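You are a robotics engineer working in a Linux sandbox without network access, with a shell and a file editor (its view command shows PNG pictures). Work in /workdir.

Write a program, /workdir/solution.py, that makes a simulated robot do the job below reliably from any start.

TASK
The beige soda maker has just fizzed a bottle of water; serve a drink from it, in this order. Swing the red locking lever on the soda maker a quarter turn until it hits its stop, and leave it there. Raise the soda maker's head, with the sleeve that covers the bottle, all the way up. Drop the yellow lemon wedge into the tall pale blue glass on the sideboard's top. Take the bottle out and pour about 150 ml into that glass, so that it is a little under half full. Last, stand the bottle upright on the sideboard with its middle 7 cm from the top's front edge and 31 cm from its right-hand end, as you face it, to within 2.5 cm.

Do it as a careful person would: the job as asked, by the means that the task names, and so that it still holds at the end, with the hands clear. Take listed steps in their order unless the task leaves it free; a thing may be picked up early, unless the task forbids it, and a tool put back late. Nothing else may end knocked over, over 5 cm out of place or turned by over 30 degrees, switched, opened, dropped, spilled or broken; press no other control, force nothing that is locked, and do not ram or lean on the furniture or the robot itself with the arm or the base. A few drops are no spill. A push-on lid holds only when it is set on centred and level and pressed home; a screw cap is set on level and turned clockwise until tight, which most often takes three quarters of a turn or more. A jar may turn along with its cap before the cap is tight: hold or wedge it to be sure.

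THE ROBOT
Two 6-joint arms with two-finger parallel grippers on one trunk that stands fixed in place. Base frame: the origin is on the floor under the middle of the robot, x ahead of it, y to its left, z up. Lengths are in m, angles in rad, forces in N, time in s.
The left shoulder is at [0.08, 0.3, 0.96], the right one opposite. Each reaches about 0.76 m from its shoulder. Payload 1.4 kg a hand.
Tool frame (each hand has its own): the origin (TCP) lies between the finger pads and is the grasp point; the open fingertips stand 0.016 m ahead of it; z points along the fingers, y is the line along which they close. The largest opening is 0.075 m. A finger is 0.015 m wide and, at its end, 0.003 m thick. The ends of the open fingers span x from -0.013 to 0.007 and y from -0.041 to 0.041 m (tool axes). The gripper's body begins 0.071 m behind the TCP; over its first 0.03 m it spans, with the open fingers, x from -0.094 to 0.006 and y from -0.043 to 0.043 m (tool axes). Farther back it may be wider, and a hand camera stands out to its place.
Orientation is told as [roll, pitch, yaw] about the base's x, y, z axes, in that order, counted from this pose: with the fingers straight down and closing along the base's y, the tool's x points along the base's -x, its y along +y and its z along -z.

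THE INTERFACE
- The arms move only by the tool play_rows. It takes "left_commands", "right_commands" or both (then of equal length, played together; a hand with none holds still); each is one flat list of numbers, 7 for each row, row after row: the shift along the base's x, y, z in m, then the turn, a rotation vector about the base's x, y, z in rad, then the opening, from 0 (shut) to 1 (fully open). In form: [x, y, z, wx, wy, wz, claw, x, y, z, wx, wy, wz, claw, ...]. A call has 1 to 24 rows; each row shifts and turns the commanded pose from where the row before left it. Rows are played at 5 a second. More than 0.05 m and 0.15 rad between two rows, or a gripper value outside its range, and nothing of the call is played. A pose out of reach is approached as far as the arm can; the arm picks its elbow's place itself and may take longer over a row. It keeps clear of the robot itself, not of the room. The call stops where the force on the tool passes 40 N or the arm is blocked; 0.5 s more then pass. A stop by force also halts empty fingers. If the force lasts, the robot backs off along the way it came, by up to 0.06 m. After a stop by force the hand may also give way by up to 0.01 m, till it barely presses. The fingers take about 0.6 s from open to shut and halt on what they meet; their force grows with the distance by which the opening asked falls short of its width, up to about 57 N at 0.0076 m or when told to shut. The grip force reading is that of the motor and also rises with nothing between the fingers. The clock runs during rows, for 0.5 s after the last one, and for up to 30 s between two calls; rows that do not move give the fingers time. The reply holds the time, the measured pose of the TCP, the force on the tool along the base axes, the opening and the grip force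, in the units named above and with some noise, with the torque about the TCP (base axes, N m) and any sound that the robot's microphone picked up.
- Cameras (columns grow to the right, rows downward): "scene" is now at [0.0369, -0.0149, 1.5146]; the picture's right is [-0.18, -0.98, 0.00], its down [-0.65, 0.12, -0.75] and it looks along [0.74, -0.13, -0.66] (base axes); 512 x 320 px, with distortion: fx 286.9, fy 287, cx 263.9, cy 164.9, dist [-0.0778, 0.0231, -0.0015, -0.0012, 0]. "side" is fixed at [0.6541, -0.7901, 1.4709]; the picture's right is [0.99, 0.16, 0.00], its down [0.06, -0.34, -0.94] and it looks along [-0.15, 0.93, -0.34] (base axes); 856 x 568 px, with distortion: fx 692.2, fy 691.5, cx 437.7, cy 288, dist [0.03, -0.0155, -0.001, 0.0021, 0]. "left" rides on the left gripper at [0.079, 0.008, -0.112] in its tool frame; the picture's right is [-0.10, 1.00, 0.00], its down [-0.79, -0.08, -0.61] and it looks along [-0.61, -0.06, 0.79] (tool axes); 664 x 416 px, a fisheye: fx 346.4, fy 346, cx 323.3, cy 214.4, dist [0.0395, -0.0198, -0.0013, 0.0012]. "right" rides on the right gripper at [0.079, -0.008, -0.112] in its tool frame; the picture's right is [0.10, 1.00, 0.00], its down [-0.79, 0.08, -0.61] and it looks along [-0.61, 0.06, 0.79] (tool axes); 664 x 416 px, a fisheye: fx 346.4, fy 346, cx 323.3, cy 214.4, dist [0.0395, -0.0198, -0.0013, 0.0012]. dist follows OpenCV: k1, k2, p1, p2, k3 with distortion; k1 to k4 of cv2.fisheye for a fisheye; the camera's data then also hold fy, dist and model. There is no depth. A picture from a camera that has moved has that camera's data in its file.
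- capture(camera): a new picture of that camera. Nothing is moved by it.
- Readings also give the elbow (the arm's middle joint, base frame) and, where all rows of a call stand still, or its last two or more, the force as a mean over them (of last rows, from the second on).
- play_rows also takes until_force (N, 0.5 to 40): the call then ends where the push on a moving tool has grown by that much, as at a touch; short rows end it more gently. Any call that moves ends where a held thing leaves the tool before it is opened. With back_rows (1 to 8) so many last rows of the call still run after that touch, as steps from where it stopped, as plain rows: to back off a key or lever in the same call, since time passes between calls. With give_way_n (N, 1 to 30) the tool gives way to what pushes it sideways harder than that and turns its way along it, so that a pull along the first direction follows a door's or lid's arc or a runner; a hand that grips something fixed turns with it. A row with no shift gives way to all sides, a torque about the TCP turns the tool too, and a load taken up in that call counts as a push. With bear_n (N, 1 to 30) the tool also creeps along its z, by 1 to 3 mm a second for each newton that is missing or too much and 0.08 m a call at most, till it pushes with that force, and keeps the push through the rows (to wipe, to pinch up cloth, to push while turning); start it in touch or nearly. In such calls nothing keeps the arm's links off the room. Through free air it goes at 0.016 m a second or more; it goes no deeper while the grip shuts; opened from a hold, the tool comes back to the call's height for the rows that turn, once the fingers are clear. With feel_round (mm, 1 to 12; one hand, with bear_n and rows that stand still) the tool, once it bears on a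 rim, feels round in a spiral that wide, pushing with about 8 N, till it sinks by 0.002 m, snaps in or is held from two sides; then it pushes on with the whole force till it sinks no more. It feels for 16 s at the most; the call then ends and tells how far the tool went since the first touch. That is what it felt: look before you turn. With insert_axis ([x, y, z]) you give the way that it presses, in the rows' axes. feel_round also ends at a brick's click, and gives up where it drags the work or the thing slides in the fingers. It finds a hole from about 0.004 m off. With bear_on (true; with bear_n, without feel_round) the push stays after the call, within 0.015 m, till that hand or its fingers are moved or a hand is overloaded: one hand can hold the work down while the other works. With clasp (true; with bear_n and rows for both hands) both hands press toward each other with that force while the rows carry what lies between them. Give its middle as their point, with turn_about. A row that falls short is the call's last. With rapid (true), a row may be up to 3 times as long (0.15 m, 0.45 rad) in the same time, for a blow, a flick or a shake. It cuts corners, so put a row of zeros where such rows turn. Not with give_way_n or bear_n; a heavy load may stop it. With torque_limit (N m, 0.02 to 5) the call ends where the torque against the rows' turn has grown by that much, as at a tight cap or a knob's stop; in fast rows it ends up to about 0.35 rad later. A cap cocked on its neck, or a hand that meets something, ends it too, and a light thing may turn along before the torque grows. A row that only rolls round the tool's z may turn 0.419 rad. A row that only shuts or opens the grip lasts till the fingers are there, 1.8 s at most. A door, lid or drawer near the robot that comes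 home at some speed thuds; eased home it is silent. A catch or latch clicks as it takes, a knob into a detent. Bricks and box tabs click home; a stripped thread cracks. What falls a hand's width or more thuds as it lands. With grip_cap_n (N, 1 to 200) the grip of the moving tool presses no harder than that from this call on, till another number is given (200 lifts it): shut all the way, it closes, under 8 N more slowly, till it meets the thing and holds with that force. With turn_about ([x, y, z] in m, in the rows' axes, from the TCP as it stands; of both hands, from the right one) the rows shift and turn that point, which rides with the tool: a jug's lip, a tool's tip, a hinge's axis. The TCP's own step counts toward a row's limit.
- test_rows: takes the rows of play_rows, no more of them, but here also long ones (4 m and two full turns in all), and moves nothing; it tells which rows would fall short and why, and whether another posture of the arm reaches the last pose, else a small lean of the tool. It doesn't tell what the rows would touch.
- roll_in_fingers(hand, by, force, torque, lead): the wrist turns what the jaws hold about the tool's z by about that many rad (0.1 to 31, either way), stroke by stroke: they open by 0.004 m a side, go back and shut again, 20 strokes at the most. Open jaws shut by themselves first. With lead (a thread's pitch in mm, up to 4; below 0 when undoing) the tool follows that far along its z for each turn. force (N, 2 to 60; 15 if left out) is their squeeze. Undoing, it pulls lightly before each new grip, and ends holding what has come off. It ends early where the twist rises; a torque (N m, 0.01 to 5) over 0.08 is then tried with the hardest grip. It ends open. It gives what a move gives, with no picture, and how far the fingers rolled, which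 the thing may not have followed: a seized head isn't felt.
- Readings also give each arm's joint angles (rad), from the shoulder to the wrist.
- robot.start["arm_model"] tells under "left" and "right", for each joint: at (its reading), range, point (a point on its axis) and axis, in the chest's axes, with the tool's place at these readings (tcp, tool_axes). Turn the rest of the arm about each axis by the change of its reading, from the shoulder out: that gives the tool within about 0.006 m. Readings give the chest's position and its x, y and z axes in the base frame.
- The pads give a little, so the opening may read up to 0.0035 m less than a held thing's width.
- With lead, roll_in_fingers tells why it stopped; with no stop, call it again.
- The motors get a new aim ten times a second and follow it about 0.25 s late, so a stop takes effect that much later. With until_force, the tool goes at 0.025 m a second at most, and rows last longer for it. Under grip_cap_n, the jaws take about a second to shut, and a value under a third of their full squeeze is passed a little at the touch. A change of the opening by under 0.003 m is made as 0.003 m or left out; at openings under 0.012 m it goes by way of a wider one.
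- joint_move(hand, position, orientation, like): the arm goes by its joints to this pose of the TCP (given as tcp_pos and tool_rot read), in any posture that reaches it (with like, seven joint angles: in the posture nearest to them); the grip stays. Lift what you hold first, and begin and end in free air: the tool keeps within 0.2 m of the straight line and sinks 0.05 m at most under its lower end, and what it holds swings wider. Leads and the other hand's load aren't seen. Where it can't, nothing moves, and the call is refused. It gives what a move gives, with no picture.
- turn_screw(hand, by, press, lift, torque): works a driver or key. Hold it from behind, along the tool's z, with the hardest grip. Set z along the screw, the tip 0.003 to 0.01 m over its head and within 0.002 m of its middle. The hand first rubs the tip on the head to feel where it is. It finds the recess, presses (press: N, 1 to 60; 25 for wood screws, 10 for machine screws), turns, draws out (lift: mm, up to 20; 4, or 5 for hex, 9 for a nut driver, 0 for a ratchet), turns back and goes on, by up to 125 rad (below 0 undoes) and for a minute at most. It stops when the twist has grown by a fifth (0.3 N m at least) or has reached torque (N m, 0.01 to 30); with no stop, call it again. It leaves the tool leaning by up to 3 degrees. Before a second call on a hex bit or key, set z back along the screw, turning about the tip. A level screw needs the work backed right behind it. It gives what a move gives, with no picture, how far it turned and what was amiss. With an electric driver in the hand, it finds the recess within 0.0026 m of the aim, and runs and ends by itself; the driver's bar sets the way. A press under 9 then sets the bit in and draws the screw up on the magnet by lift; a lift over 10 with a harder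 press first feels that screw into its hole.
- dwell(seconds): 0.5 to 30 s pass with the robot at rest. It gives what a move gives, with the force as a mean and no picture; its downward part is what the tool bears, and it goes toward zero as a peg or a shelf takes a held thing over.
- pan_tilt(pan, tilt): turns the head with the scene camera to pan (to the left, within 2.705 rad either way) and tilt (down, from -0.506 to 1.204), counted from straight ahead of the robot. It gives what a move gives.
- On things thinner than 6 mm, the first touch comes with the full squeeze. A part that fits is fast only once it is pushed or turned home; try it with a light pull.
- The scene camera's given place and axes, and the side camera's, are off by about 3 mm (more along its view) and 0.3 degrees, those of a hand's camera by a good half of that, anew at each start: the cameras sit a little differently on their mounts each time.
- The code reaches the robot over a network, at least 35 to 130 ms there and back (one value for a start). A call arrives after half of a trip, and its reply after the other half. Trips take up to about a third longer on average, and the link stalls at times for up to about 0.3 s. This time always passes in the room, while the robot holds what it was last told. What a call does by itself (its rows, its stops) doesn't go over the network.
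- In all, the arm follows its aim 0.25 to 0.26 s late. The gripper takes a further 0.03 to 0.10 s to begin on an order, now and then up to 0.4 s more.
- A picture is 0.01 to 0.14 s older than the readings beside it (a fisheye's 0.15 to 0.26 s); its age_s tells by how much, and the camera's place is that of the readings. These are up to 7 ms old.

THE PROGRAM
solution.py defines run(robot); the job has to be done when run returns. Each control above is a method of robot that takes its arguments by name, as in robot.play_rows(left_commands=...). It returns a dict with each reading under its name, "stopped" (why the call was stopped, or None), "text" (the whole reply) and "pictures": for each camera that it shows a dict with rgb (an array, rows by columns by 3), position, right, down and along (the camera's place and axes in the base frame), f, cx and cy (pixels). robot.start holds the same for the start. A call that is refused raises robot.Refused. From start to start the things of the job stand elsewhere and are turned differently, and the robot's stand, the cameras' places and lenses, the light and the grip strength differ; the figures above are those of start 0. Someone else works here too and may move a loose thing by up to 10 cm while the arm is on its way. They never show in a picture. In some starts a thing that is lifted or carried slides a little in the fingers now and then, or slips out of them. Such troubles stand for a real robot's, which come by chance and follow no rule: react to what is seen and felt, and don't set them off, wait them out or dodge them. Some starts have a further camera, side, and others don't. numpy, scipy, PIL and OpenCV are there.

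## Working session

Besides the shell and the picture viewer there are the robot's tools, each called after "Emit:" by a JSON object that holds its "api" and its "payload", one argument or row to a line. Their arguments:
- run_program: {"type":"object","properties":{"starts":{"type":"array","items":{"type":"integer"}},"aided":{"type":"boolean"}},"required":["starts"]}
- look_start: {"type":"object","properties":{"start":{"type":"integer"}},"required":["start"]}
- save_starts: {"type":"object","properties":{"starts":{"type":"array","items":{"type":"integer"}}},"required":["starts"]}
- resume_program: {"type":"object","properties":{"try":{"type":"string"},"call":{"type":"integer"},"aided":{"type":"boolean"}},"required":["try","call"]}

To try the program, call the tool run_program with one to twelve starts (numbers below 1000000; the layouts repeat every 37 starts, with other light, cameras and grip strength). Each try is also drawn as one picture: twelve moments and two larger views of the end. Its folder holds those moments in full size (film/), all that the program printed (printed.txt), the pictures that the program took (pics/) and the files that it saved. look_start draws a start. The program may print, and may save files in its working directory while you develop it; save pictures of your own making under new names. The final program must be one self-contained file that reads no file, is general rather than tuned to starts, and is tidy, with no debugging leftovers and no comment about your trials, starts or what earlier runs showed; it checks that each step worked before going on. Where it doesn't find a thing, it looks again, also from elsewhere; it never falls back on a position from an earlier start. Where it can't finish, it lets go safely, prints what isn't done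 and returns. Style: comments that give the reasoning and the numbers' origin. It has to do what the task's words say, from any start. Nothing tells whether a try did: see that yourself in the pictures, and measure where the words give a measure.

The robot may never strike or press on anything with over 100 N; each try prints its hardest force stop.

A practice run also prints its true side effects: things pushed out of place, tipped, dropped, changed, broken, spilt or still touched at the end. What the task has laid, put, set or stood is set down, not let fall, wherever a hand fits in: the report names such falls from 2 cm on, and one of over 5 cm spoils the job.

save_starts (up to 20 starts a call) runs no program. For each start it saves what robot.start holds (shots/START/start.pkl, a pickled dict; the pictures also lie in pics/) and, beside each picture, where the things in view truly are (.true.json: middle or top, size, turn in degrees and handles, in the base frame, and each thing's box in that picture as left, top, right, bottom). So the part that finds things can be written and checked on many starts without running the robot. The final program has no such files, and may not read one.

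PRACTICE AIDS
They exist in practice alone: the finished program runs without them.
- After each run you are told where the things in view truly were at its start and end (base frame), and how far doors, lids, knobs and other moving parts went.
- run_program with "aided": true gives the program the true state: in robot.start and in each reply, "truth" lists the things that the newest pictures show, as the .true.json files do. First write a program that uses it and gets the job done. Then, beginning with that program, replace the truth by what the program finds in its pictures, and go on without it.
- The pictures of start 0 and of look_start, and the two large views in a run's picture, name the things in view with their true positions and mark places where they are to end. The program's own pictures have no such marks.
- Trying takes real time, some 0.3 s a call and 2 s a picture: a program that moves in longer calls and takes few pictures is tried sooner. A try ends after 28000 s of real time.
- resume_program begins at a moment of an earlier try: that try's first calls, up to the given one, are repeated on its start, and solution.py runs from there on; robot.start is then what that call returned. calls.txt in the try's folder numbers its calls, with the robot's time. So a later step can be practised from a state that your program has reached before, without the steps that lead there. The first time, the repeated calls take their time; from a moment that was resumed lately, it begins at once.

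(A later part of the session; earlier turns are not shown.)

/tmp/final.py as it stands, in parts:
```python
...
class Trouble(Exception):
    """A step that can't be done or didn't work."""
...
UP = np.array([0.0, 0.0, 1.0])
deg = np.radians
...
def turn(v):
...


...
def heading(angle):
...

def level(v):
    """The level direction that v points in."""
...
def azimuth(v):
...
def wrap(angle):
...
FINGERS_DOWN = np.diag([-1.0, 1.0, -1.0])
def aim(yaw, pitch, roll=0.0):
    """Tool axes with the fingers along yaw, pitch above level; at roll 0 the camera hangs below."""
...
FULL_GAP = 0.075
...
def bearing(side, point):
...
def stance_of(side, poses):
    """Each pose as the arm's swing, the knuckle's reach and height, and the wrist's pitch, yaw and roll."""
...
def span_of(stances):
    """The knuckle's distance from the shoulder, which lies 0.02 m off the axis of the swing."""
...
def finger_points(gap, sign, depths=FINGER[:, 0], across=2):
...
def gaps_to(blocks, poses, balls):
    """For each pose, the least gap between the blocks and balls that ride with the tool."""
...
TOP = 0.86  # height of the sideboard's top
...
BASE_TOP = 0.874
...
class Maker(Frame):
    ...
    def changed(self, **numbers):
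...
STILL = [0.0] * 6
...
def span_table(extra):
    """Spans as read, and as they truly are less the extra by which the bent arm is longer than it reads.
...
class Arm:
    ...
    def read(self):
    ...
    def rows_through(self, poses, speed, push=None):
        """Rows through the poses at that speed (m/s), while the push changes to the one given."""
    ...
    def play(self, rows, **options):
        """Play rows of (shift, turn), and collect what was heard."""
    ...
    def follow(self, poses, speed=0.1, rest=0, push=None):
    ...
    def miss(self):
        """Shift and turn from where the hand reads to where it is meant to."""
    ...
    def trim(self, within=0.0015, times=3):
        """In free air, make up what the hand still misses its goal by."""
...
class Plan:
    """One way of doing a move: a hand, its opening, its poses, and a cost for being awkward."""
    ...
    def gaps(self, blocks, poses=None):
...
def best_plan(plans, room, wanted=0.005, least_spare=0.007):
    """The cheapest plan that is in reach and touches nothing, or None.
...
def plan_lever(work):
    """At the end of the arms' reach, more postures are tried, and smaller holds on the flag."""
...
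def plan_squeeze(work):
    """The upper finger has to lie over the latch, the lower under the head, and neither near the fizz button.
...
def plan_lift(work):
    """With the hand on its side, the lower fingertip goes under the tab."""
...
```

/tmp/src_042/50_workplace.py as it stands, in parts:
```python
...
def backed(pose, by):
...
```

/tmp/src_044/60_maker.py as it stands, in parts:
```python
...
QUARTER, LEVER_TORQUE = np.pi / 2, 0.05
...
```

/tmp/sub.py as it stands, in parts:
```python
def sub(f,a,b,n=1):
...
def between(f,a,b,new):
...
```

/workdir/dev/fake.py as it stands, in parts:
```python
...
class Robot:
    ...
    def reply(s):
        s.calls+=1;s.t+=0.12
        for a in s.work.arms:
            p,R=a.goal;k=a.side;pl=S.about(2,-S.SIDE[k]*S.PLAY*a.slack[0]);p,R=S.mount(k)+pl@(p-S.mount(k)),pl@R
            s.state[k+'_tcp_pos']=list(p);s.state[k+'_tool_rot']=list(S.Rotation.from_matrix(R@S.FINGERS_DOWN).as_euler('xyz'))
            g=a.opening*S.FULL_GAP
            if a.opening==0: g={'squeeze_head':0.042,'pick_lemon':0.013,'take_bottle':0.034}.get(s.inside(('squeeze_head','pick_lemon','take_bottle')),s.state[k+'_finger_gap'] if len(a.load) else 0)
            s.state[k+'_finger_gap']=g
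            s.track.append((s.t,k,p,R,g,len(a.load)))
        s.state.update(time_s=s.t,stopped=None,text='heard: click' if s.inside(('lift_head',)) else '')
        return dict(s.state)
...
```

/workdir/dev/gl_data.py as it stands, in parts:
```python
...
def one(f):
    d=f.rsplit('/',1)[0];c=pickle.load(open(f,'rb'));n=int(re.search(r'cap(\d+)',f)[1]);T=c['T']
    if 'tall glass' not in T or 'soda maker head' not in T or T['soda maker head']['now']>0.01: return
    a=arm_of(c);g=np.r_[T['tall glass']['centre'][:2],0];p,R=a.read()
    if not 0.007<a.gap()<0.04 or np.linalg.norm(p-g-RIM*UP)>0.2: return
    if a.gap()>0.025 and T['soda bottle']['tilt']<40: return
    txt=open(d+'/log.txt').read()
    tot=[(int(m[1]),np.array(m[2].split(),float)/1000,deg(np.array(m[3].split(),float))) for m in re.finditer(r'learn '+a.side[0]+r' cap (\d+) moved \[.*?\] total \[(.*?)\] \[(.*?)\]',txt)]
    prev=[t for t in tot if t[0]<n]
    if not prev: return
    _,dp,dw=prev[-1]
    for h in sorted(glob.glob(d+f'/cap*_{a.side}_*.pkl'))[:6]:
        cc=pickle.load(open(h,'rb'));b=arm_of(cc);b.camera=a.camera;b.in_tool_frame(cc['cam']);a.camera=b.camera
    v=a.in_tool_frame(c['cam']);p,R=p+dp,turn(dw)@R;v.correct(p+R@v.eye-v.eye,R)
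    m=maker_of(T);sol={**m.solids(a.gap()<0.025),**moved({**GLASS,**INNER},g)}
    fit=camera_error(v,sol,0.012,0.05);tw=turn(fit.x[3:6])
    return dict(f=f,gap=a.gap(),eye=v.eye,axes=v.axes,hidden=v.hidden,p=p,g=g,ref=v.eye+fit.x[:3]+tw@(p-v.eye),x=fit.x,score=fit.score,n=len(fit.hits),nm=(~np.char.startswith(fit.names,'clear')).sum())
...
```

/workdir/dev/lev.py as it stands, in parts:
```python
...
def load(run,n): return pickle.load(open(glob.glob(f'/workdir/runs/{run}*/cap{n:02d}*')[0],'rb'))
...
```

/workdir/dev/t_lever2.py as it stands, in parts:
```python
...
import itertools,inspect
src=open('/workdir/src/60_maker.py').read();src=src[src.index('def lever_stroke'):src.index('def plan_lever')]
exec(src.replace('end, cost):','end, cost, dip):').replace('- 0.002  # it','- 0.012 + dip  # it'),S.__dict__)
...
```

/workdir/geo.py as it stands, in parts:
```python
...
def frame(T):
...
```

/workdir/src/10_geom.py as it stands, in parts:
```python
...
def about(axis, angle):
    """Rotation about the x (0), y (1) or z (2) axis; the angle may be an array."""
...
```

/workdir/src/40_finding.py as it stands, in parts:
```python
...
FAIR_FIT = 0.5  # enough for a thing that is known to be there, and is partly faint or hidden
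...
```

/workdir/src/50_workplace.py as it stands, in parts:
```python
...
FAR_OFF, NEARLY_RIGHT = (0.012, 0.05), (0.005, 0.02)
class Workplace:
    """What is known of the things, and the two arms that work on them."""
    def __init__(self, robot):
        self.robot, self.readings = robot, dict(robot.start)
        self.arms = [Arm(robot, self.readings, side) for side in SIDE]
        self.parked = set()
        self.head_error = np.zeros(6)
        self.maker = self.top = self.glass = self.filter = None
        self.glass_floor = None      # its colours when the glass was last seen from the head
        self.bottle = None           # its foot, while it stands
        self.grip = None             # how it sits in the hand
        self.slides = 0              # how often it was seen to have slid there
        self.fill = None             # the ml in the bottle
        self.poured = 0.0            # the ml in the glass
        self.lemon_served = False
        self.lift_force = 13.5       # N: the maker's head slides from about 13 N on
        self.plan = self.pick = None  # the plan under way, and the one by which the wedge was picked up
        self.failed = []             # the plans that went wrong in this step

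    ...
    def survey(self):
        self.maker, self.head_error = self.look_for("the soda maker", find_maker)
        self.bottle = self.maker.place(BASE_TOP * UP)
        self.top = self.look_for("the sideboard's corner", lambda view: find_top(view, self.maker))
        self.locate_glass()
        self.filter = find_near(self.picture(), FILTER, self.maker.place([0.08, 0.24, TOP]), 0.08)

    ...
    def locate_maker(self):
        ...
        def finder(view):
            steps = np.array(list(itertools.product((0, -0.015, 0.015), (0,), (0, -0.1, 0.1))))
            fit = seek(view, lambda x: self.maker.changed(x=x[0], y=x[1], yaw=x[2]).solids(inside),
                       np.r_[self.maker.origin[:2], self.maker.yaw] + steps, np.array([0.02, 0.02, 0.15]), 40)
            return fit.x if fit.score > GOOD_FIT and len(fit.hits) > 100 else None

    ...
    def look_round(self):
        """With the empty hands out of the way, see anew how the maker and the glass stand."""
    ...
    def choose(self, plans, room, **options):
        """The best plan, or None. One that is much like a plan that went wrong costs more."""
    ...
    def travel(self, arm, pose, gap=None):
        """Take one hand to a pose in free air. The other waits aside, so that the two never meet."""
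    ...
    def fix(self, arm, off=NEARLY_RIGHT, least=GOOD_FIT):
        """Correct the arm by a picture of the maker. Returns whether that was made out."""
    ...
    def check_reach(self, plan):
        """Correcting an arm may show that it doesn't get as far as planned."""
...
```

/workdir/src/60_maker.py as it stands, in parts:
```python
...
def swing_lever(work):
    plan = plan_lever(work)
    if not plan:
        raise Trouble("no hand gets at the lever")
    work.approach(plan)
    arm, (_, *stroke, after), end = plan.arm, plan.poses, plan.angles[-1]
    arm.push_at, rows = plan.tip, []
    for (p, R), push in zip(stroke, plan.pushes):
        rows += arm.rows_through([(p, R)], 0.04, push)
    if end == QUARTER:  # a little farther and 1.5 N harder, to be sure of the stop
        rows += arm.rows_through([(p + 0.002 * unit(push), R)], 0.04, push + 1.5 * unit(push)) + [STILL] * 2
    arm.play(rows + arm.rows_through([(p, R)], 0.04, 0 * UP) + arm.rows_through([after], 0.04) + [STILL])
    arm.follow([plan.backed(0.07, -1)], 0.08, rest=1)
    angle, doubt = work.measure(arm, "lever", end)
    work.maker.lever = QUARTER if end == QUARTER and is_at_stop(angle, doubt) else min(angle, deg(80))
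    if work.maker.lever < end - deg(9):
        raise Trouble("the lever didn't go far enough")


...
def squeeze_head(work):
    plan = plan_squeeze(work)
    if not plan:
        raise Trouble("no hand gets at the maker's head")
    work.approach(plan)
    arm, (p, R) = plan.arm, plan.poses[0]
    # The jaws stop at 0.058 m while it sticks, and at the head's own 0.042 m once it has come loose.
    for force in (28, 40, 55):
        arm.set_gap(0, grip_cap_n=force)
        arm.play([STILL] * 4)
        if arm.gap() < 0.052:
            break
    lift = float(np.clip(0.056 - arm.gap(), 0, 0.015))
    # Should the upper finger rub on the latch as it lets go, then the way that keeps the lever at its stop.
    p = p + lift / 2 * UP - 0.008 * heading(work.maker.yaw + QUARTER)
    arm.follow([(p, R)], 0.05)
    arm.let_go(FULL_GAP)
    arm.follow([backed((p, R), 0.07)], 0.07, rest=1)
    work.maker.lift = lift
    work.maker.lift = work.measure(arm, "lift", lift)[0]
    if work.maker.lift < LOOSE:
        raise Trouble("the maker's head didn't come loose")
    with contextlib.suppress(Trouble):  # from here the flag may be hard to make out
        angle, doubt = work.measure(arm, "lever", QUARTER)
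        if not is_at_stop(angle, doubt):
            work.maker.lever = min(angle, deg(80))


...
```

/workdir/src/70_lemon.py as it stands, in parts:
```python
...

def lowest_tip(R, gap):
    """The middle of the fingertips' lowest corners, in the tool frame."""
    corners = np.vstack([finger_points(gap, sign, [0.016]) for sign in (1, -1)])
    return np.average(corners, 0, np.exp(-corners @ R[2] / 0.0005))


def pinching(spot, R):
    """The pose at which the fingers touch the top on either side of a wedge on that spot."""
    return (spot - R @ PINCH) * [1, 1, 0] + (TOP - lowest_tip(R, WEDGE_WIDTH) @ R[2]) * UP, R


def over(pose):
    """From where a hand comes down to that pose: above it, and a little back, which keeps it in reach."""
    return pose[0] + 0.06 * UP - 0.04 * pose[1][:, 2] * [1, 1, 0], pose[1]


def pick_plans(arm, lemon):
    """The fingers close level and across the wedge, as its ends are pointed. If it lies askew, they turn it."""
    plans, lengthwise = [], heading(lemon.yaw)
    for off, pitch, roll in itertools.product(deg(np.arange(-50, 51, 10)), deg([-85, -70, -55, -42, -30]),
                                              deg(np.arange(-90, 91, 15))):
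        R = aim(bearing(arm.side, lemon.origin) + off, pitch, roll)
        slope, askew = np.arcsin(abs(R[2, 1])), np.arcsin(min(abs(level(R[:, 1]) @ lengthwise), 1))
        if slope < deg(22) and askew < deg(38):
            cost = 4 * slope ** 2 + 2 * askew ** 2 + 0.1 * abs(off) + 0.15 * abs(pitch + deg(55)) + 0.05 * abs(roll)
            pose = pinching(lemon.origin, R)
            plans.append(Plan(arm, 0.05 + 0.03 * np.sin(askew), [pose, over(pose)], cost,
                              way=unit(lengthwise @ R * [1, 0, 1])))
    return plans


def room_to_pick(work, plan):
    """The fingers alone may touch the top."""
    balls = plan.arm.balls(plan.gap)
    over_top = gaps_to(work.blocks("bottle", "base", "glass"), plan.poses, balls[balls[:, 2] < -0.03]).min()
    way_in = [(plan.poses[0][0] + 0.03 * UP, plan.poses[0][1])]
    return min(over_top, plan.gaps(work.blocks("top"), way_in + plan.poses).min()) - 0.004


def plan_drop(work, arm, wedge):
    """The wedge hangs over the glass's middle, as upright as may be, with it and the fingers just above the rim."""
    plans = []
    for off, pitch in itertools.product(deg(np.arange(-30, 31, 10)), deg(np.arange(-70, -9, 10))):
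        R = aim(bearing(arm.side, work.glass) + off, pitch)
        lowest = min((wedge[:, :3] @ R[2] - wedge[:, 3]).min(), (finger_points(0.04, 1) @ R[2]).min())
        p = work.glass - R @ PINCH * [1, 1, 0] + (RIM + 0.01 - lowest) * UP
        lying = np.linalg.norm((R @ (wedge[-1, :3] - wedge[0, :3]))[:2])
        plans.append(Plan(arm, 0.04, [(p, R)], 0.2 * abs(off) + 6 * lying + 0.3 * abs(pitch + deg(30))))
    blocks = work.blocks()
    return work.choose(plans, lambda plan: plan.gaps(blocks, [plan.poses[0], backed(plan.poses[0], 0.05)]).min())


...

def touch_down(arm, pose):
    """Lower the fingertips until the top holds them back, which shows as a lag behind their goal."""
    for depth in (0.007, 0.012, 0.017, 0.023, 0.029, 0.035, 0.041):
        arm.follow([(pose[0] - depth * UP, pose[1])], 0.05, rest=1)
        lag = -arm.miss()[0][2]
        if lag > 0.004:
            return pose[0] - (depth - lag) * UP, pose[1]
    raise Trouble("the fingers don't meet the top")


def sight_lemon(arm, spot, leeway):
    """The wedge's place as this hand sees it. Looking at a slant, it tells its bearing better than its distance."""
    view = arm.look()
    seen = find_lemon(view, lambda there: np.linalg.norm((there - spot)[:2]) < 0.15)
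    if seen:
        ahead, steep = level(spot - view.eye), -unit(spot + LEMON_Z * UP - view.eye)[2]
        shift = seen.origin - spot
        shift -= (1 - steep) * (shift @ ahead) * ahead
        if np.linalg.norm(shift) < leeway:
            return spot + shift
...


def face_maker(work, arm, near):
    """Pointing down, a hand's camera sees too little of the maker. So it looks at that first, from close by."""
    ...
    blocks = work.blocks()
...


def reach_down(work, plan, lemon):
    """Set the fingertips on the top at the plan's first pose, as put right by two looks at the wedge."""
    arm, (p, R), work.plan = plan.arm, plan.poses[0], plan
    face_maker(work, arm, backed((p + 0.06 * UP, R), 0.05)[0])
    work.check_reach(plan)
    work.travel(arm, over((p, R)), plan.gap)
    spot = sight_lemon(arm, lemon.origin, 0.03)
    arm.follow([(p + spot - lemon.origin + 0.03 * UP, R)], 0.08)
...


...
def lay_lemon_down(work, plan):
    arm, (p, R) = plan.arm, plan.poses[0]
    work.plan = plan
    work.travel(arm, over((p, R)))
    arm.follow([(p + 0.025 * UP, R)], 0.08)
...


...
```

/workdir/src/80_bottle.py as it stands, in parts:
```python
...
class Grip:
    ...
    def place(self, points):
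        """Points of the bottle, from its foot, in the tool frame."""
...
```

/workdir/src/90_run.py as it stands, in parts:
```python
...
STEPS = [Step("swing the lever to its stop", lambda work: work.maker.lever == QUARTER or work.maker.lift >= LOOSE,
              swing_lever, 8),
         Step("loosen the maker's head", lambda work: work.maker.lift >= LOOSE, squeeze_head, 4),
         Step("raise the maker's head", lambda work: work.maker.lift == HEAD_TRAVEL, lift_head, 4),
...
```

```bash
cd /workdir/dev; cat > extra_stat.py <<'E'
from offs import *
import re
out={}
for d in sorted(glob.glob('/workdir/runs/0[345]*_start*')):
    try: txt=open(d+'/log.txt').read()
    except: continue
    st=int(d.split('start')[1])
    for m in re.finditer(r'learn (\w) cap (\d+) moved \[.*?\] total \[(.*?)\] \[(.*?)\]',txt):
        side='left' if m[1]=='l' else 'right';f=glob.glob(d+f'/cap{int(m[2]):02d}_{side}_*.pkl')
        if not f: continue
        c=pickle.load(open(f[0],'rb'));r=c['read']
        if 0.02<r[side+'_finger_gap']<0.04: continue
        R=Rotation.from_euler("xyz",r[side+"_tool_rot"]).as_matrix()@FINGERS_DOWN;p=np.array(r[side+'_tcp_pos'])
        dp=np.array(m[3].split(),float)/1000;dw=deg(np.array(m[4].split(),float))
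        s=span_of(stance_of(side,[(p,R),(p+dp,turn(dw)@R)]))
        out.setdefault((st,side),[]).append((s[0],s[1]-s[0]))
ex=[]
for k,v in sorted(out.items()):
    v=np.array(v)*1000;mid=v[v[:,0]<470]
    if len(mid): ex.append(np.median(mid[:,1]))
    far=v[v[:,0]>=485]
    if len(far) or (len(mid) and ex[-1]<-8): print(k,'mid',mid[:,1].round()[:6].tolist(),'far',[tuple(x) for x in far.round().astype(int).tolist()][:6])
ex=np.array(ex);print(len(ex),ex.mean(),ex.std(),np.sort(ex).round().tolist())
E
python3 extra_stat.py | cut -c1-330
```

```text
(8, 'left') mid [13.0, 11.0, 8.0, 12.0, 10.0, 7.0] far [(486, 22), (490, 21)]
(10, 'left') mid [-2.0, 4.0, 15.0, 1.0] far [(488, 18), (488, 15)]
(10, 'right') mid [-9.0, -10.0, -10.0, -6.0, -8.0, -8.0] far []
(11, 'left') mid [-20.0, -20.0, -16.0, -15.0, -9.0, -10.0] far [(486, -19), (486, -19), (501, -21), (501, -21), (510, -25), (510, -25)]
(12, 'right') mid [-17.0, -18.0, -16.0, -15.0, -17.0, -12.0] far []
(13, 'left') mid [-12.0, -12.0, -15.0, -11.0, -10.0, -8.0] far []
(20, 'right') mid [-3.0, -4.0, -14.0, -28.0, -22.0, -36.0] far []
(21, 'left') mid [-4.0, -3.0, -0.0, -7.0, -7.0, -7.0] far [(495, 5)]
(23, 'left') mid [-18.0, -20.0, -14.0, -13.0, -13.0, -13.0] far [(493, -11), (493, -12), (504, -13), (504, -13), (509, -15), (509, -15)]
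(23, 'right') mid [14.0, 13.0, 14.0, 12.0, 13.0, 11.0] far [(493, 10), (493, 10), (503, 10), (503, 10), (507, 8), (507, 9)]
(26, 'left') mid [-11.0, -15.0, -16.0, -12.0, -11.0, -11.0] far [(486, -8)]
(34, 'left') mid [-11.0, -12.0, -12.0, -13.0, -10.0, -9.0] far [(492, 8)]
(34, 'right') mid [-12.0, -13.0, -14.0, -13.0, -12.0, -12.0] far []
(381, 'left') mid [-21.0] far []
(402, 'left') mid [-12.0, -12.0, -5.0] far []
67 1.5703969286700614 9.081932307364873 [-21.0, -16.0, -15.0, -14.0, -13.0, -12.0, -12.0, -11.0, -10.0, -9.0, -9.0, -8.0, -7.0, -7.0, -6.0, -4.0, -4.0, -4.0, -3.0, -3.0, -2.0, -2.0, -1.0, -1.0, -1.0, -1.0, -1.0, -1.0, -0.0, 1.0, 2.0, 2.0, 2.0, 3.0, 3.0, 3.0, 3.0, 3.0, 4.0, 4.0, 4.0, 4.0, 5.0, 5.0, 5.0, 5.0, 7.0, 7.0, 7.0, 7.0, 8
```

```bash
cd /workdir/dev; sed -n 1,200p t_wplan.py | head -40; sed -n 1,200p fake.py | head -70
```

```text
# planning bench: the wedge moved about, in all layouts
import re
import sys;sys.path[:0]=['/workdir/dev']
from fake import *
from multiprocessing import Pool
def one(i):
    out=[];rng=np.random.default_rng(i+int(sys.argv[2]) if len(sys.argv)>2 else i)
    for k in range(int(sys.argv[1])):
        r=Robot(i);r.cpu={};r.inside_plan=False;r.bad=[];r.seq=[]
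        w=S.Workplace(r);w.survey();w.maker.lever=S.QUARTER;w.maker.lift=S.HEAD_TRAVEL;w.park(*w.arms)
        x,y,yaw=r.L['lemon']
        while k:
            d=rng.uniform(0.04,0.1)*S.heading(rng.uniform(0,7));p=np.r_[x,y,0.867]+d
            if S.distance_to(w.blocks('top'),p)>0.026 and w.top.local(p)[0]>0.03: r.L['lemon']=(p[0],p[1],yaw+rng.uniform(-0.4,0.4));break
        L=r.L['lemon'];seq=[]
        for go in range(5):
            n=len(r.log)
            try: S.serve_lemon(w);w.failed=[];res=''
            except S.Trouble as e:
                res='!'+str(e);w.failed+=[w.plan] if w.plan else []
                try: w.back_off();w.park(*[a for a in w.arms if not a.holds])
                except S.Trouble as e: res+='!!'+str(e)
            seq.append(' '.join(l.strip() for l in r.log[n:] if 'plan_drop' not in l)+res)
            if w.lemon_served or 'no hand' in res: break
        loc=w.maker.local(np.r_[L[:2],0]);d=min(np.linalg.norm(np.r_[L[:2],0.96]-S.mount(h)) for h in S.SIDE)
        out.append((i,k,w.lemon_served,len(seq),f"{i}/{k} loc {(loc[:2]*1000).round()} d {d*1000:.0f} yaw {np.degrees(L[2]-w.maker.yaw)%180:.0f}",seq,set(r.bad)))
    return out
pl=S.pull_lemon
def pull(w,plan,lemon):
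    pl(w,plan,lemon);d=plan.poses[1][0]-plan.poses[0][0];Lm=w.robot.L['lemon'];far=plan.gap>0 or abs(plan.poses[0][1][2,1])>0.3
    w.robot.L['lemon']=(*(np.array(Lm[:2])+(d*(1-0.012/np.linalg.norm(d)) if far else 0.012*S.unit(d))[:2]),Lm[2] if far else S.azimuth(d)+0.3)
S.pull_lemon=pull
A=sum(Pool(2).map(one,range(37),1),[]);pickle.dump(A,open('/tmp/wplan.pkl','wb'))
print(len(A),'served',sum(a[2] for a in A),'goes',np.bincount([a[3] for a in A]))
for a in A:
    if a[3]>1 or not a[2] or a[6]: print('OK ' if a[2] else 'BAD',a[4],a[6] or '',' || '.join(re.sub(r'(room|spare|wyaw) \S+ |plan_','',s)[:150] for s in a[5])[:420])
# development only: kinematic stand-in, finders fed by the truth
import sys,time,pickle,traceback,json,glob
sys.path[:0]=['/workdir','/workdir/dev']
import numpy as np, geo
import importlib.util
spec=importlib.util.spec_from_file_location('S','/tmp/final.py');S=importlib.util.module_from_spec(spec);spec.loader.exec_module(S)
np.set_printoptions(precision=3,suppress=True,linewidth=220)
LAY=pickle.load(open('/workdir/dev/layouts.pkl','rb'))
STEPS=('park','stand_off','approach','swing_lever','squeeze_head','lift_head','face_maker','pick_lemon','drop_lemon','take_bottle','tilt_to','pour','stand_bottle','lay_lemon_down')
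class Robot:
    class Refused(Exception): pass
    def __init__(s,i):
        s.start=pickle.load(open(f'/workdir/shots/{i}/start.pkl','rb'));s.t=0;s.calls=0;s.pics=0;s.L=dict(LAY[i%37]);s.track=[];s.step='';s.log=[]
        s.state={k:v for k,v in s.start.items() if k!='pictures'}
    def reply(s):
        s.calls+=1;s.t+=0.12
        for a in s.work.arms:
            p,R=a.goal;k=a.side;pl=S.about(2,-S.SIDE[k]*S.PLAY*a.slack[0]);p,R=S.mount(k)+pl@(p-S.mount(k)),pl@R
            s.state[k+'_tcp_pos']=list(p);s.state[k+'_tool_rot']=list(S.Rotation.from_matrix(R@S.FINGERS_DOWN).as_euler('xyz'))
            g=a.opening*S.FULL_GAP
            if a.opening==0: g={'squeeze_head':0.042,'pick_lemon':0.013,'take_bottle':0.034}.get(s.inside(('squeeze_head','pick_lemon','take_bottle')),s.state[k+'_finger_gap'] if len(a.load) else 0)
            s.state[k+'_finger_gap']=g
            s.track.append((s.t,k,p,R,g,len(a.load)))
        s.state.update(time_s=s.t,stopped=None,text='heard: click' if s.inside(('lift_head',)) else '')
        return dict(s.state)
    def inside(s,names):
        f=sys._getframe()
        while f:
            if f.f_code.co_name in names: return f.f_code.co_name
            f=f.f_back
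    def play_rows(s,left_commands=None,right_commands=None,**kw):
        c=np.array(left_commands or right_commands).reshape(-1,7)
        assert len(c)<=24 and np.linalg.norm(c[:,:3],axis=1).max()<=0.05 and np.linalg.norm(c[:,3:6],axis=1).max()<=0.15
        k='left' if left_commands else 'right';p,Rm=s.told[k];P=[]
        for row in c: p=p+row[:3];Rm=S.turn(row[3:6])@Rm;P.append((p,Rm))
        s.told[k]=(p,Rm);s.check(k,P)
        s.t+=0.2*len(c)+0.5;return s.reply()
    def check(s,k,P):
        Q,sp=S.joints_for(k,P)
        if sp.min()<0.004: s.bad.append(f"reach {sp.min()*1000:.0f} {s.inside(STEPS)}");s.log.append(f'      REACH {k} {sp.min():.4f} {s.inside(STEPS)} {Q[sp.argmin()]}')
    def joint_move(s,hand,**kw):
        s.told[hand]=next(a for a in s.work.arms if a.side==hand).told;s.check(hand,[s.told[hand]]);s.t+=1.2;return s.reply()
    def dwell(s,seconds): s.t+=seconds;return s.reply()
    def pan_tilt(s,**kw): s.t+=1;return s.reply()
    def capture(s,camera):
        s.pics+=1;s.t+=0.5
        return {'pictures':{camera:s.start['pictures'].get(camera,s.start['pictures']['scene'])}}
W=S.Workplace
init=W.__init__
def init2(w,robot): init(w,robot);robot.work=w;robot.told={a.side:a.told for a in w.arms};global R;R=robot
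W.__init__=init2
exec(open('/workdir/dev/fake_patch.py').read())
def timed(name):
    f=getattr(S,name)
    def g(*a,**k):
        t=time.process_time();top=not R.inside_plan;R.inside_plan=True
        try: r=f(*a,**k)
        finally:
            if top: R.inside_plan=False
        if top:
            dt=time.process_time()-t;R.cpu[name]=R.cpu.get(name,0)+dt;R.t+=dt
            if name!='find_way': R.log.append(f"   {name} "+(f"{r.arm.side[0]} c{r.cost:.2f} room {r.room*1000:.0f} spare {r.spare*1000:.0f} "+describe(r) if r else 'NONE'))
            elif r is None: R.log.append('   find_way NONE '+str([np.round(S.stance_of(a[0].side,[x])[0],2) for x in a[1:3]]))
        return r
    setattr(S,name,g)
def describe(r):
    p,Rm=r.poses[0];z=Rm[:,2];st=S.stance_of(r.arm.side,[r.poses[0]])[0]
    return f"az {np.degrees(S.azimuth(z)):.0f} pitch {np.degrees(np.arcsin(z[2])):.0f} wyaw {np.degrees(st[4]):.0f} roll {np.degrees(st[5]):.0f} gap {r.gap:.3f} "+' '.join(f"{k}={np.round(getattr(r,k),3)}" for k in('margin','width','hand') if hasattr(r,k))+(f' F {np.linalg.norm(r.pushes,axis=1).round(1)}' if hasattr(r,'pushes') else '')+(f" end {np.degrees(r.angles[-1]):.0f}" if hasattr(r,'angles') else '')
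for n in dir(S):
    if n.startswith('plan_') or n=='find_way': timed(n)
```

```bash
cd /workdir/dev; cat > t_short.py <<'E'
# how much shorter may each arm be before a step has no plan?
import sys;sys.path[:0]=['/workdir/dev']
from fake import *
from multiprocessing import Pool
def shorten(arm,extra):
    arm.spans=S.span_table(extra);arm.error=np.array([0,extra*0.9,extra*0.43,0,0,0])
def one(i):
    r=Robot(i);r.cpu={};r.inside_plan=False;r.bad=[];r.seq=[]
    w=S.Workplace(r);w.survey();arms=list(w.arms);out=[]
    for a in arms:
        w.arms=[a];res=[]
        def lever():
            w.maker.lever=0.;p=S.plan_lever(w)
            if not p: return False
            if p.angles[-1]==S.QUARTER: return True
            w.maker.lever=p.angles[-1];p=S.plan_lever(w);return bool(p and p.angles[-1]==S.QUARTER)
        def squeeze(): w.maker.lever=S.QUARTER;return S.plan_squeeze(w)
        for f in (lever,squeeze):
            last=None
            for e in (0,-10,-15,-20,-25):
                shorten(a,e/1000)
                if not f(): break
                last=e
            res.append(last)
        out.append((a.side[0],res))
    print(i,np.round(w.maker.place(S.PIVOT)[:2],3),round(np.degrees(w.maker.yaw)),out,flush=True)
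Pool(2).map(one,eval(sys.argv[1]),1)
E
time OMP_NUM_THREADS=1 timeout 570 python3 t_short.py "[11,13,27,0,2,3,9,18,19,26]"
```

```text
11 [0.742 0.062] 0 [('l', [-10, -10]), ('r', [None, None])]
13 [0.756 0.111] 0 [('l', [-15, -15]), ('r', [None, None])]
27 [0.757 0.112] 0 [('l', [-15, -15]), ('r', [None, None])]
0 [0.706 0.064] 0 [('l', [-25, -25]), ('r', [0, -10])]
2 [0.706 0.082] 0 [('l', [-25, -25]), ('r', [0, 0])]
3 [0.706 0.078] 0 [('l', [-25, -25]), ('r', [0, 0])]
9 [0.706 0.081] 0 [('l', [-25, -25]), ('r', [0, 0])]
18 [0.706 0.092] 0 [('l', [-25, -25]), ('r', [None, 0])]
real	9m30.017s
user	0m0.423s
sys	0m0.081s
```

```bash
cd /workdir; ls -d runs/*_start11 runs/*_start13 runs/*_start27; for d in $(ls -d runs/04*_start11 | tail -1); do sed -E 's/ w[0-9]+\]/]/; s/  +/ /g; s/\[ /[/g' $d/log.txt | grep -E "plan_|learn|TROUBLE|END|!!" | cut -c1-170 | head -36; done
```

```text
runs/036_start11
runs/037_start11
runs/038_start11
runs/039_start13
runs/042_start13
runs/043_start11
runs/043_start13
runs/043_start27
runs/044_start27
runs/045_start27
[4 0s] plan_lever l c1.68 room 5 spare 11 p [713 60 1221] az -19 pitch 18 wyaw 6 roll 77 gap 0.075 F [3.3 3.4 3.4 3.5 3.7 4.1] end 52
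[8 38s] learn l cap 5 moved [-29 -2 25] total [-29 -2 25] [-1.5 -5.9 -0.1] at [595 88 1260]
[8 38s] TROUBLE swing_lever the left arm is shorter than it reads | lever 0 pivot [742 62] lift 0 wedge [481 210 867] glass [648 -136 925] bottle [692 120 989]
[13 44s] plan_lever NONE
[13 44s] TROUBLE swing_lever no hand gets at the lever | lever 0 pivot [742 62] lift 0 wedge [481 210 867] glass [648 -136 925] bottle [692 120 989]
[16 44s] plan_lever NONE
[16 44s] TROUBLE swing_lever no hand gets at the lever | lever 0 pivot [742 62] lift 0 wedge [481 210 867] glass [648 -136 925] bottle [692 120 989]
[19 44s] plan_lever NONE
[19 44s] TROUBLE swing_lever no hand gets at the lever | lever 0 pivot [742 62] lift 0 wedge [481 210 867] glass [648 -136 925] bottle [692 120 989]
[22 44s] plan_lever NONE
[22 44s] TROUBLE swing_lever no hand gets at the lever | lever 0 pivot [742 62] lift 0 wedge [481 210 867] glass [648 -136 925] bottle [692 120 989]
[25 44s] plan_lever NONE
[25 44s] TROUBLE swing_lever no hand gets at the lever | lever 0 pivot [742 62] lift 0 wedge [481 210 867] glass [648 -136 925] bottle [692 120 989]
[28 44s] plan_lever NONE
[28 44s] TROUBLE swing_lever no hand gets at the lever | lever 0 pivot [742 62] lift 0 wedge [481 210 867] glass [648 -136 925] bottle [692 120 989]
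[31 44s] plan_lever NONE
[31 44s] TROUBLE swing_lever no hand gets at the lever | lever 0 pivot [742 62] lift 0 wedge [481 210 867] glass [648 -136 925] bottle [692 120 989]
```

```bash
cd /workdir/dev; cat > t_turn.py <<'E'
import sys;sys.path[:0]=['/workdir/dev']
from fake import *
from multiprocessing import Pool
def one(a):
    i,t,c,e=a
    r=Robot(i);r.cpu={};r.inside_plan=False;r.bad=[];r.seq=[]
    w=S.Workplace(r);w.survey();arm=w.arms[0]
    arm.spans=S.span_table(e/1000);arm.error=np.array([0,e*0.9e-3,e*0.43e-3,0,0,0])
    C=w.maker.place([c,0,0]);o=C+S.about(2,S.deg(t))@(w.maker.origin-C);w.maker=w.maker.changed(x=o[0],y=o[1],yaw=w.maker.yaw+S.deg(t));w.bottle=w.maker.place(S.BASE_TOP*S.UP)
    p=S.plan_lever(w)
    if p and p.angles[-1]<S.QUARTER: w.maker.lever=p.angles[-1];S.plan_lever(w)
    w.maker.lever=S.QUARTER;S.plan_squeeze(w);w.maker.lift=0.014;S.plan_lift(w)
    print(a,'max span %.0f'%(1000*arm.spans[1][-1]+e),' | '.join(l.strip()[5:40]+l[-7:] for l in r.log),flush=True)
Pool(2).map(one,[(11,t,c,e) for t,c in ((-10,0.1),(-15,0.1),(-20,0.1),(-15,0.06),(-20,0.06)) for e in (-17,-22)],1)
E
time OMP_NUM_THREADS=1 timeout 570 python3 t_turn.py; sed -n '/^def aim/,/^def between/p;/^def clearance/,/^def /p;/^def gaps_to/,/^def /p' ../src/10_geom.py
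```

```text
(11, -10, 0.1, -22) max span 475 lever l c2.63 room 4 spare 1 az -24 end 48 | lever l c2.29 room 2 spare 3 az -19 end 90 | squeeze l c1.61 room 0 spare 15 az n=0.003 | lift l c0.16 room 7 spare 46 az -10 0.075 
(11, -10, 0.1, -17) max span 485 lever l c1.73 room 6 spare 8 az -24 end 52 | lever l c1.31 room 4 spare 6 az -19 end 90 | squeeze l c1.14 room 2 spare 16 az n=0.003 | lift l c0.16 room 7 spare 49 az -10 0.075 
(11, -15, 0.1, -22) max span 475 lever l c1.74 room 9 spare 5 az -23 end 52 | lever l c1.50 room 4 spare 3 az -23 end 90 | squeeze l c1.13 room 3 spare 17 az n=0.003 | lift l c0.17 room 7 spare 44 az -15 0.075 
(11, -15, 0.1, -17) max span 485 lever l c1.32 room 8 spare 13 az -2 end 52 | lever l c1.05 room 4 spare 12 az -2 end 90 | squeeze l c0.91 room 4 spare 16 az n=0.004 | lift l c0.16 room 7 spare 48 az -15 0.075 
(11, -20, 0.1, -17) max span 485 lever l c1.14 room 10 spare 13 az - end 62 | lever l c0.70 room 6 spare 20 az -1 end 90 | squeeze l c0.66 room 5 spare 22 az n=0.005 | lift l c0.16 room 7 spare 51 az -20 0.075 
(11, -20, 0.1, -22) max span 475 lever l c1.38 room 10 spare 9 az -2 end 52 | lever l c1.24 room 4 spare 7 az -28 end 90 | squeeze l c0.86 room 5 spare 12 az n=0.005 | lift l c0.16 room 7 spare 47 az -20 0.075 
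(11, -15, 0.06, -17) max span 485 lever l c1.43 room 7 spare 11 az -2 end 52 | lever l c1.09 room 4 spare 11 az -2 end 90 | squeeze l c0.99 room 4 spare 13 az n=0.004 | lift l c0.16 room 7 spare 47 az -15 0.075 
(11, -15, 0.06, -22) max span 475 lever r c1.47 room 10 spare 7 az 9  end 52 | lever l c1.73 room 8 spare 4 az -24 end 90 | squeeze l c1.19 room 3 spare 14 az n=0.003 | lift l c0.17 room 7 spare 43 az -15 0.075 
(11, -20, 0.06, -17) max span 485 lever l c1.14 room 9 spare 14 az -2 end 62 | lever l c0.74 room 6 spare 20 az -2 end 90 | squeeze l c0.71 room 5 spare 19 az n=0.005 | lift l c0.16 room 7 spare 50 az -20 0.075 
(11, -20, 0.06, -22) max span 475 lever r c1.29 room 10 spare 10 az 1 end 52 | lever l c1.31 room 4 spare 6 az -29 end 90 | squeeze l c0.97 room 4 spare 14 az n=0.004 | lift l c0.16 room 7 spare 46 az -20 0.075 
def aim(yaw, pitch, roll=0.0):
    """Tool axes with the fingers along yaw, pitch above level; at roll 0 the camera hangs below."""
    return about(2, yaw) @ about(1, -np.pi / 2 - pitch) @ FINGERS_DOWN @ about(2, roll)


def between(a, b, step=0.01, angle=0.06):
def gaps_to(blocks, poses, balls):
    """For each pose, the least gap between the blocks and balls that ride with the tool."""
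    centres = np.array([p + balls[:, :3] @ R.T for p, R in poses])
    return (distance_to(blocks, centres) - balls[:, 3]).min(1)


def clearance(side, poses, balls, blocks):
def clearance(side, poses, balls, blocks):
    """The same for the whole arm. Its links count 0.01 m thicker, since no camera checks where they are."""
    links = links_at(side, joints_for(side, poses)[0])[2]
    return np.minimum(gaps_to(blocks, poses, balls), (distance_to(blocks, links) - LINK_RADII - 0.01).min(1))


real	3m51.491s
user	7m14.768s
sys	0m1.875s
```

```bash
cd /workdir; sed -n '/^def links_at/,$p' src/10_geom.py; sed -n 1,32p src/10_geom.py; grep -n "blocked" runs/050_start402/log.txt | cut -c1-200 | head -3
```

```text
def links_at(side, Q):
    """The TCP's places and axes for rows of joint angles, and balls that fill the arm up to the wrist."""
    s, Q = SIDE[side], np.atleast_2d(Q)
    swing = about(2, -s * Q[:, 0])

    def ray_at(angle):
        return (swing @ np.stack([np.sin(angle), 0 * angle, np.cos(angle)], 1)[..., None])[..., 0]

    tip = Q[:, 1] + Q[:, 2] + Q[:, 3]
    shoulder = mount(side) + 0.02 * swing[:, :, 0]
    elbow = shoulder + UPPER_ARM * ray_at(Q[:, 1])
    knuckle = elbow + FOREARM * ray_at(Q[:, 1] + Q[:, 2] - FOREARM_KINK)
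    wrist = knuckle + WRIST * ray_at(tip)
    R = swing @ about(1, tip) @ about(0, -s * (Q[:, 4] - np.pi / 2)) @ about(2, -s * Q[:, 5])
    heel, outward = elbow + 0.06 * ray_at(Q[:, 1] + Q[:, 2] - np.pi / 2), ray_at(tip - np.pi / 2)
    balls = [shoulder + (elbow - shoulder) * t for t in (0.35, 0.55, 0.75, 1.0)]
    balls += [heel + (knuckle - heel) * t for t in np.linspace(0, 1, 7)]
    balls += [(knuckle + wrist) / 2, wrist + 0.045 * outward, wrist + 0.07 * outward]
    return wrist + R @ WRIST_TO_TCP, R, np.stack(balls, 1)


# Radii of those balls, measured in pictures: upper arm, elbow, forearm, wrist and its motor.
LINK_RADII = np.array([0.04] * 3 + [0.055] + [0.04] * 7 + [0.038, 0.04, 0.04])
# Sections of a finger, measured likewise: z, x from, x to, thickness. It is a tapering plate.
FINGER = np.array([[0.016, -0.009, 0.006, 0.003], [-0.012, -0.028, 0.008, 0.007],
                   [-0.055, -0.060, 0.011, 0.024], [-0.080, -0.075, 0.011, 0.024]])
# Its outline in the hand's camera: out along the inner face, round the tip, and back along the outer face.
FINGER_OUTLINE = np.array([[-39.5, 0.6, -30], [-7.5, 0.6, 16.7], [5.4, 0.6, 16.7], [5.4, 3.3, 16.7],
                           [7, 7.3, -13], [9, 18.2, -45]]) / 1000


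def finger_points(gap, sign, depths=FINGER[:, 0], across=2):
    cut = [[np.interp(-z, -FINGER[:, 0], FINGER[:, k]) for k in (1, 2, 3)] for z in depths]
    return np.array([[x, sign * y, z] for z, (x0, x1, thick) in zip(depths, cut)
                     for x in np.linspace(x0, x1, across) for y in (gap / 2, gap / 2 + thick)])


def inside_finger(local):
    """How far points of the tool frame lie within the fingers' outline, seen along the line of closing."""
    x, z = local[..., 0], local[..., 2]
    x0, x1 = (np.interp(-z, -FINGER[:, 0], FINGER[:, k]) for k in (1, 2))
    return np.minimum(np.minimum(0.83 * (x - x0), x1 - x), FINGER[0, 0] - z)  # that edge slants by 34 degrees


@functools.lru_cache(None)
def hand_balls(side, gap):
    """Balls (x, y, z, radius in the tool frame) that fill a hand: fingers, body, motor and camera."""
    depths = [0.016, 0.004, -0.012, -0.026, -0.04, -0.055, -0.07]
    balls = [[*p, 0.001] for sign in (1, -1) for p in finger_points(gap, sign, depths, 3)]
    balls += [[x, y, -0.086, 0.016] for x in (-0.079, -0.056, -0.032, -0.009) for y in (-0.028, 0, 0.028)]
    balls += [[-0.044, 0, z, 0.036] for z in (-0.115, -0.145, -0.175)]
    balls += [[x, 0.005 * SIDE[side], -0.122, 0.009] for x in (0.0, 0.017, 0.034, 0.051, 0.068)]
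    return np.array(balls + [[0.086, 0.008 * SIDE[side], -0.12, 0.021]])


# ---------------------------------------------------------------- what is in the way

def block(middle, yaw, half_a, half_b, low, high, corner=0.0):
    """An upright box with rounded upright edges, as a row of numbers."""
    return [middle[0], middle[1], yaw, half_a, half_b, low, high, corner]


def post(middle, radius, low, high):
    return block(middle, 0.0, radius, radius, low, high, radius)


def distance_to(blocks, P):
    """Signed distance from each point to the nearest block."""
    x, y, yaw, half_a, half_b, low, high, corner = np.asarray(blocks).T
    dx, dy = P[..., 0, None] - x, P[..., 1, None] - y
    a = np.abs(dx * np.cos(yaw) + dy * np.sin(yaw)) - half_a + corner
    b = np.abs(dy * np.cos(yaw) - dx * np.sin(yaw)) - half_b + corner
    flat = np.hypot(np.maximum(a, 0), np.maximum(b, 0)) + np.minimum(np.maximum(a, b), 0) - corner
    tall = np.maximum(low - P[..., 2, None], P[..., 2, None] - high)
    return (np.hypot(np.maximum(flat, 0), np.maximum(tall, 0)) + np.minimum(np.maximum(flat, tall), 0)).min(-1)


def gaps_to(blocks, poses, balls):
    """For each pose, the least gap between the blocks and balls that ride with the tool."""
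    centres = np.array([p + balls[:, :3] @ R.T for p, R in poses])
    return (distance_to(blocks, centres) - balls[:, 3]).min(1)


def clearance(side, poses, balls, blocks):
    """The same for the whole arm. Its links count 0.01 m thicker, since no camera checks where they are."""
    links = links_at(side, joints_for(side, poses)[0])[2]
    return np.minimum(gaps_to(blocks, poses, balls), (distance_to(blocks, links) - LINK_RADII - 0.01).min(1))


import collections
import contextlib
import functools
import itertools
import re

import cv2
import numpy as np
from scipy.ndimage import gaussian_filter, maximum_filter
from scipy.spatial import ConvexHull
from scipy.spatial.transform import Rotation


class Trouble(Exception):
    """A step that can't be done or didn't work."""


class Hopeless(Trouble):
    """Trouble that another go would only make worse."""


# ---------------------------------------------------------------- small geometry

UP = np.array([0.0, 0.0, 1.0])
deg = np.radians


def unit(v):
    return v / (np.linalg.norm(v, axis=-1, keepdims=True) + 1e-12)


def turn(v):
84:[80 144s w497]    !! ['stopped in row 15 (right hand): the arm was blocked; the commanded pose is now the measured one']
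85:[80 144s w497] TROUBLE pour_drink the right hand was stopped: stopped in row 15 (right hand): the arm was blocked; the commanded pose is now the measured one | lever 90 pivot [701   4] lift 135 wed
```

```bash
cd /workdir; cat > src/55_top.py <<'E'


# ---------------------------------------------------------------- fingertips on the sideboard's top

def lowest_tip(R, gap):
    """The middle of the fingertips' lowest corners, in the tool frame."""
    corners = np.vstack([finger_points(gap, sign, [0.016]) for sign in (1, -1)])
    return np.average(corners, 0, np.exp(-corners @ R[2] / 0.0005))


def over(pose):
    """From where a hand comes down to that pose: above it, and a little back, which keeps it in reach."""
    return pose[0] + 0.06 * UP - 0.04 * pose[1][:, 2] * [1, 1, 0], pose[1]


def room_on_top(work, plan):
    """The fingers alone may touch the top."""
    balls = plan.arm.balls(plan.gap)
    over_top = gaps_to(work.blocks("bottle", "base", "glass"), plan.poses, balls[balls[:, 2] < -0.03]).min()
    way_in = [(plan.poses[0][0] + 0.03 * UP, plan.poses[0][1])]
    return min(over_top, plan.gaps(work.blocks("top"), way_in + plan.poses).min()) - 0.004


def face_maker(work, arm, near):
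    """Pointing down, a hand's camera sees too little of the maker. So it looks at that first, from close by."""
    column, ahead, plans = work.maker.place([0.05, 0, 0]), bearing(arm.side, near), []
    for way, back, up, off in itertools.product((level(column - near), heading(ahead)), (0.03, 0.07, 0.12, 0.18),
                                                (0.04, 0.08, 0.13), deg(np.arange(-50, 51, 10))):
        p = near + up * UP - back * way
        askance = wrap(ahead + off - azimuth(column - p))
        plans.append(Plan(arm, FULL_GAP, [(p, aim(ahead + off, deg(-30)))], askance ** 2 + 2 * (up + back)))
    blocks = work.blocks()
    plan = best_plan(plans, lambda plan: plan.gaps(blocks).min() - 0.03, 0.01)
    if plan:
        work.travel(arm, plan.poses[0], FULL_GAP)
        work.fix(arm, FAR_OFF, least=FAIR_FIT)


def hover(work, plan):
    """Take the hand, corrected by the maker, over the plan's first pose."""
    (p, R), work.plan = plan.poses[0], plan
    face_maker(work, plan.arm, backed((p + 0.06 * UP, R), 0.05)[0])
    work.check_reach(plan)
    work.travel(plan.arm, over((p, R)), plan.gap)


def touch_down(arm, pose):
    """Lower the fingertips until the top holds them back, which shows as a lag behind their goal."""
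    for depth in (0.007, 0.012, 0.017, 0.023, 0.029, 0.035, 0.041):
        arm.follow([(pose[0] - depth * UP, pose[1])], 0.05, rest=1)
        lag = -arm.miss()[0][2]
        if lag > 0.004:
            return pose[0] - (depth - lag) * UP, pose[1]
    raise Trouble("the fingers don't meet the top")


# ---------------------------------------------------------------- a maker that stands too far back
# The fingertips nudge the front of its base to the left. That swings the lever's side some 0.025 m nearer,
# and keeps well within the 30 degrees and 0.05 m by which a thing may end out of its place.

NUDGE = deg(19)


def plan_nudge(work):
    """The shut fingers' flat edge, on the camera's side, faces the base and comes down 0.015 m beside it."""
    spot, left, plans = work.maker.place([-0.025, -0.08, TOP]), heading(work.maker.yaw + QUARTER), []
    for arm, off, pitch, roll in itertools.product(work.arms, deg(np.arange(-40, 41, 10)), deg([-70, -55, -42]),
                                                   deg([-90, -75, 75, 90])):
        R = aim(bearing(arm.side, spot) + off, pitch, roll)
        if R[:, 0] @ left > 0.8:
            tip = lowest_tip(R, 0)
            pose = (spot - R @ tip - 0.007 * left, R)
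            plans.append(Plan(arm, 0, [pose, over(pose)], 0.3 * abs(off) + 3 * (1 - R[:, 0] @ left), tip=tip))
    return work.choose(plans, lambda plan: room_on_top(work, plan), wanted=0.01, least_spare=0.02)


def nudge_maker(work, part):
    """The soft arm trails its goal by what the push lacks. So the stroke never overshoots, and the next is firmer."""
    first, middle = work.maker_at_first, [0.045, 0, 0]
    left_to_do = NUDGE - (first.yaw - work.maker.yaw)
    plan = plan_nudge(work)
    if not plan or left_to_do < deg(4) or np.linalg.norm(work.maker.place(middle) - first.place(middle)) > 0.03:
        raise Trouble(f"no hand gets at the {part}")
    arm, (p, R), way = plan.arm, plan.poses[0], heading(work.maker.yaw + deg(110))
    hover(work, plan)
    work.fix(arm)
    arm.follow([(p + 0.025 * UP, R)], 0.08)
    arm.trim(0.002)
    p, R = touch_down(arm, (p, R))
    p, arm.push_at = p + 0.015 * heading(work.maker.yaw + QUARTER), plan.tip
    end, aside = p + 0.14 * left_to_do * way, p - 0.01 * way
    arm.play(arm.rows_through([(p, R)], 0.05, -1.0 * UP)
             + arm.rows_through([(p, R)], 0.05, work.nudge_force * way - 1.0 * UP)
             + arm.rows_through([(end, R)], 0.05) + [STILL] * 2
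             + arm.rows_through([(aside, R)], 0.15, 0 * UP))
    arm.follow([(aside + 0.03 * UP, R), over((aside, R))], 0.08)
    work.look_round()
    work.nudge_force += 20 * max(NUDGE - (first.yaw - work.maker.yaw), 0)
E
cd dev; python3 - <<'E'
from sub import *
between('70_lemon.py','def lowest_tip','def pinching','')
between('70_lemon.py','def over(pose)','def pick_plans','')
between('70_lemon.py','def room_to_pick','def plan_drop','')
between('70_lemon.py','def touch_down','def sight_lemon','')
between('70_lemon.py','def face_maker','def reach_down','')
sub('70_lemon.py','room_to_pick','room_on_top',0)
sub('70_lemon.py','''    arm, (p, R), work.plan = plan.arm, plan.poses[0], plan
    face_maker(work, arm, backed((p + 0.06 * UP, R), 0.05)[0])
    work.check_reach(plan)
    work.travel(arm, over((p, R)), plan.gap)
''','''    arm, (p, R) = plan.arm, plan.poses[0]
    hover(work, plan)
''')
sub('60_maker.py','''        raise Trouble("no hand gets at the lever")
''','''        return nudge_maker(work, "lever")
''')
sub('60_maker.py','''        raise Trouble("no hand gets at the maker's head")
''','''        return nudge_maker(work, "maker's head")
''')
sub('50_workplace.py','''        self.maker = self.top = self.glass = self.filter = None
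''','''        self.maker = self.maker_at_first = self.top = self.glass = self.filter = None
''')
sub('50_workplace.py','''        self.plan = self.pick = None''','''        self.nudge_force = 2.0       # N: the maker slides on the top from about ? N on
        self.plan = self.pick = None''')
sub('50_workplace.py','''        self.bottle = self.maker.place(BASE_TOP * UP)
        self.top =''','''        self.maker_at_first, self.bottle = self.maker.changed(), self.maker.place(BASE_TOP * UP)
        self.top =''')
sub('50_workplace.py','(0,), (0, -0.1, 0.1))))','(0,), (0, 0.1, -0.1, -0.2, -0.3))))')
sub('90_run.py','swing_lever, 8)','swing_lever, 10)')
sub('90_run.py','squeeze_head, 4)','squeeze_head, 7)')
E
cd ..; echo "LAST=3" > dev/extra.py; sed -i "s/'squeeze_head','lift_head','face_maker'/'squeeze_head','lift_head','nudge_maker','face_maker'/" dev/fake.py; ./build.sh dev/harness.py; cat > /tmp/t4.py <<'E'
import sys;sys.path[:0]=['/workdir/dev']
from fake import *
for i in (11,13,27):
    r=Robot(i);r.cpu={};r.inside_plan=False;r.bad=[];r.seq=[]
    w=S.Workplace(r);w.survey();S.nudge_maker(w,'x');print(i,r.log,r.bad,r.t)
E
python3 /tmp/t4.py
```

```text
built
11 ['   plan_nudge l c0.49 room 13 spare 28 az -13 pitch -42 wyaw 13 roll 63 gap 0.000 '] [] 31.715516347000005
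13 ['   plan_nudge l c0.44 room 11 spare 46 az -19 pitch -42 wyaw 4 roll 71 gap 0.000 '] [] 30.02522262900001
27 ['   plan_nudge l c0.48 room 10 spare 46 az -19 pitch -42 wyaw 4 roll 71 gap 0.000 '] [] 30.025744655000008
```

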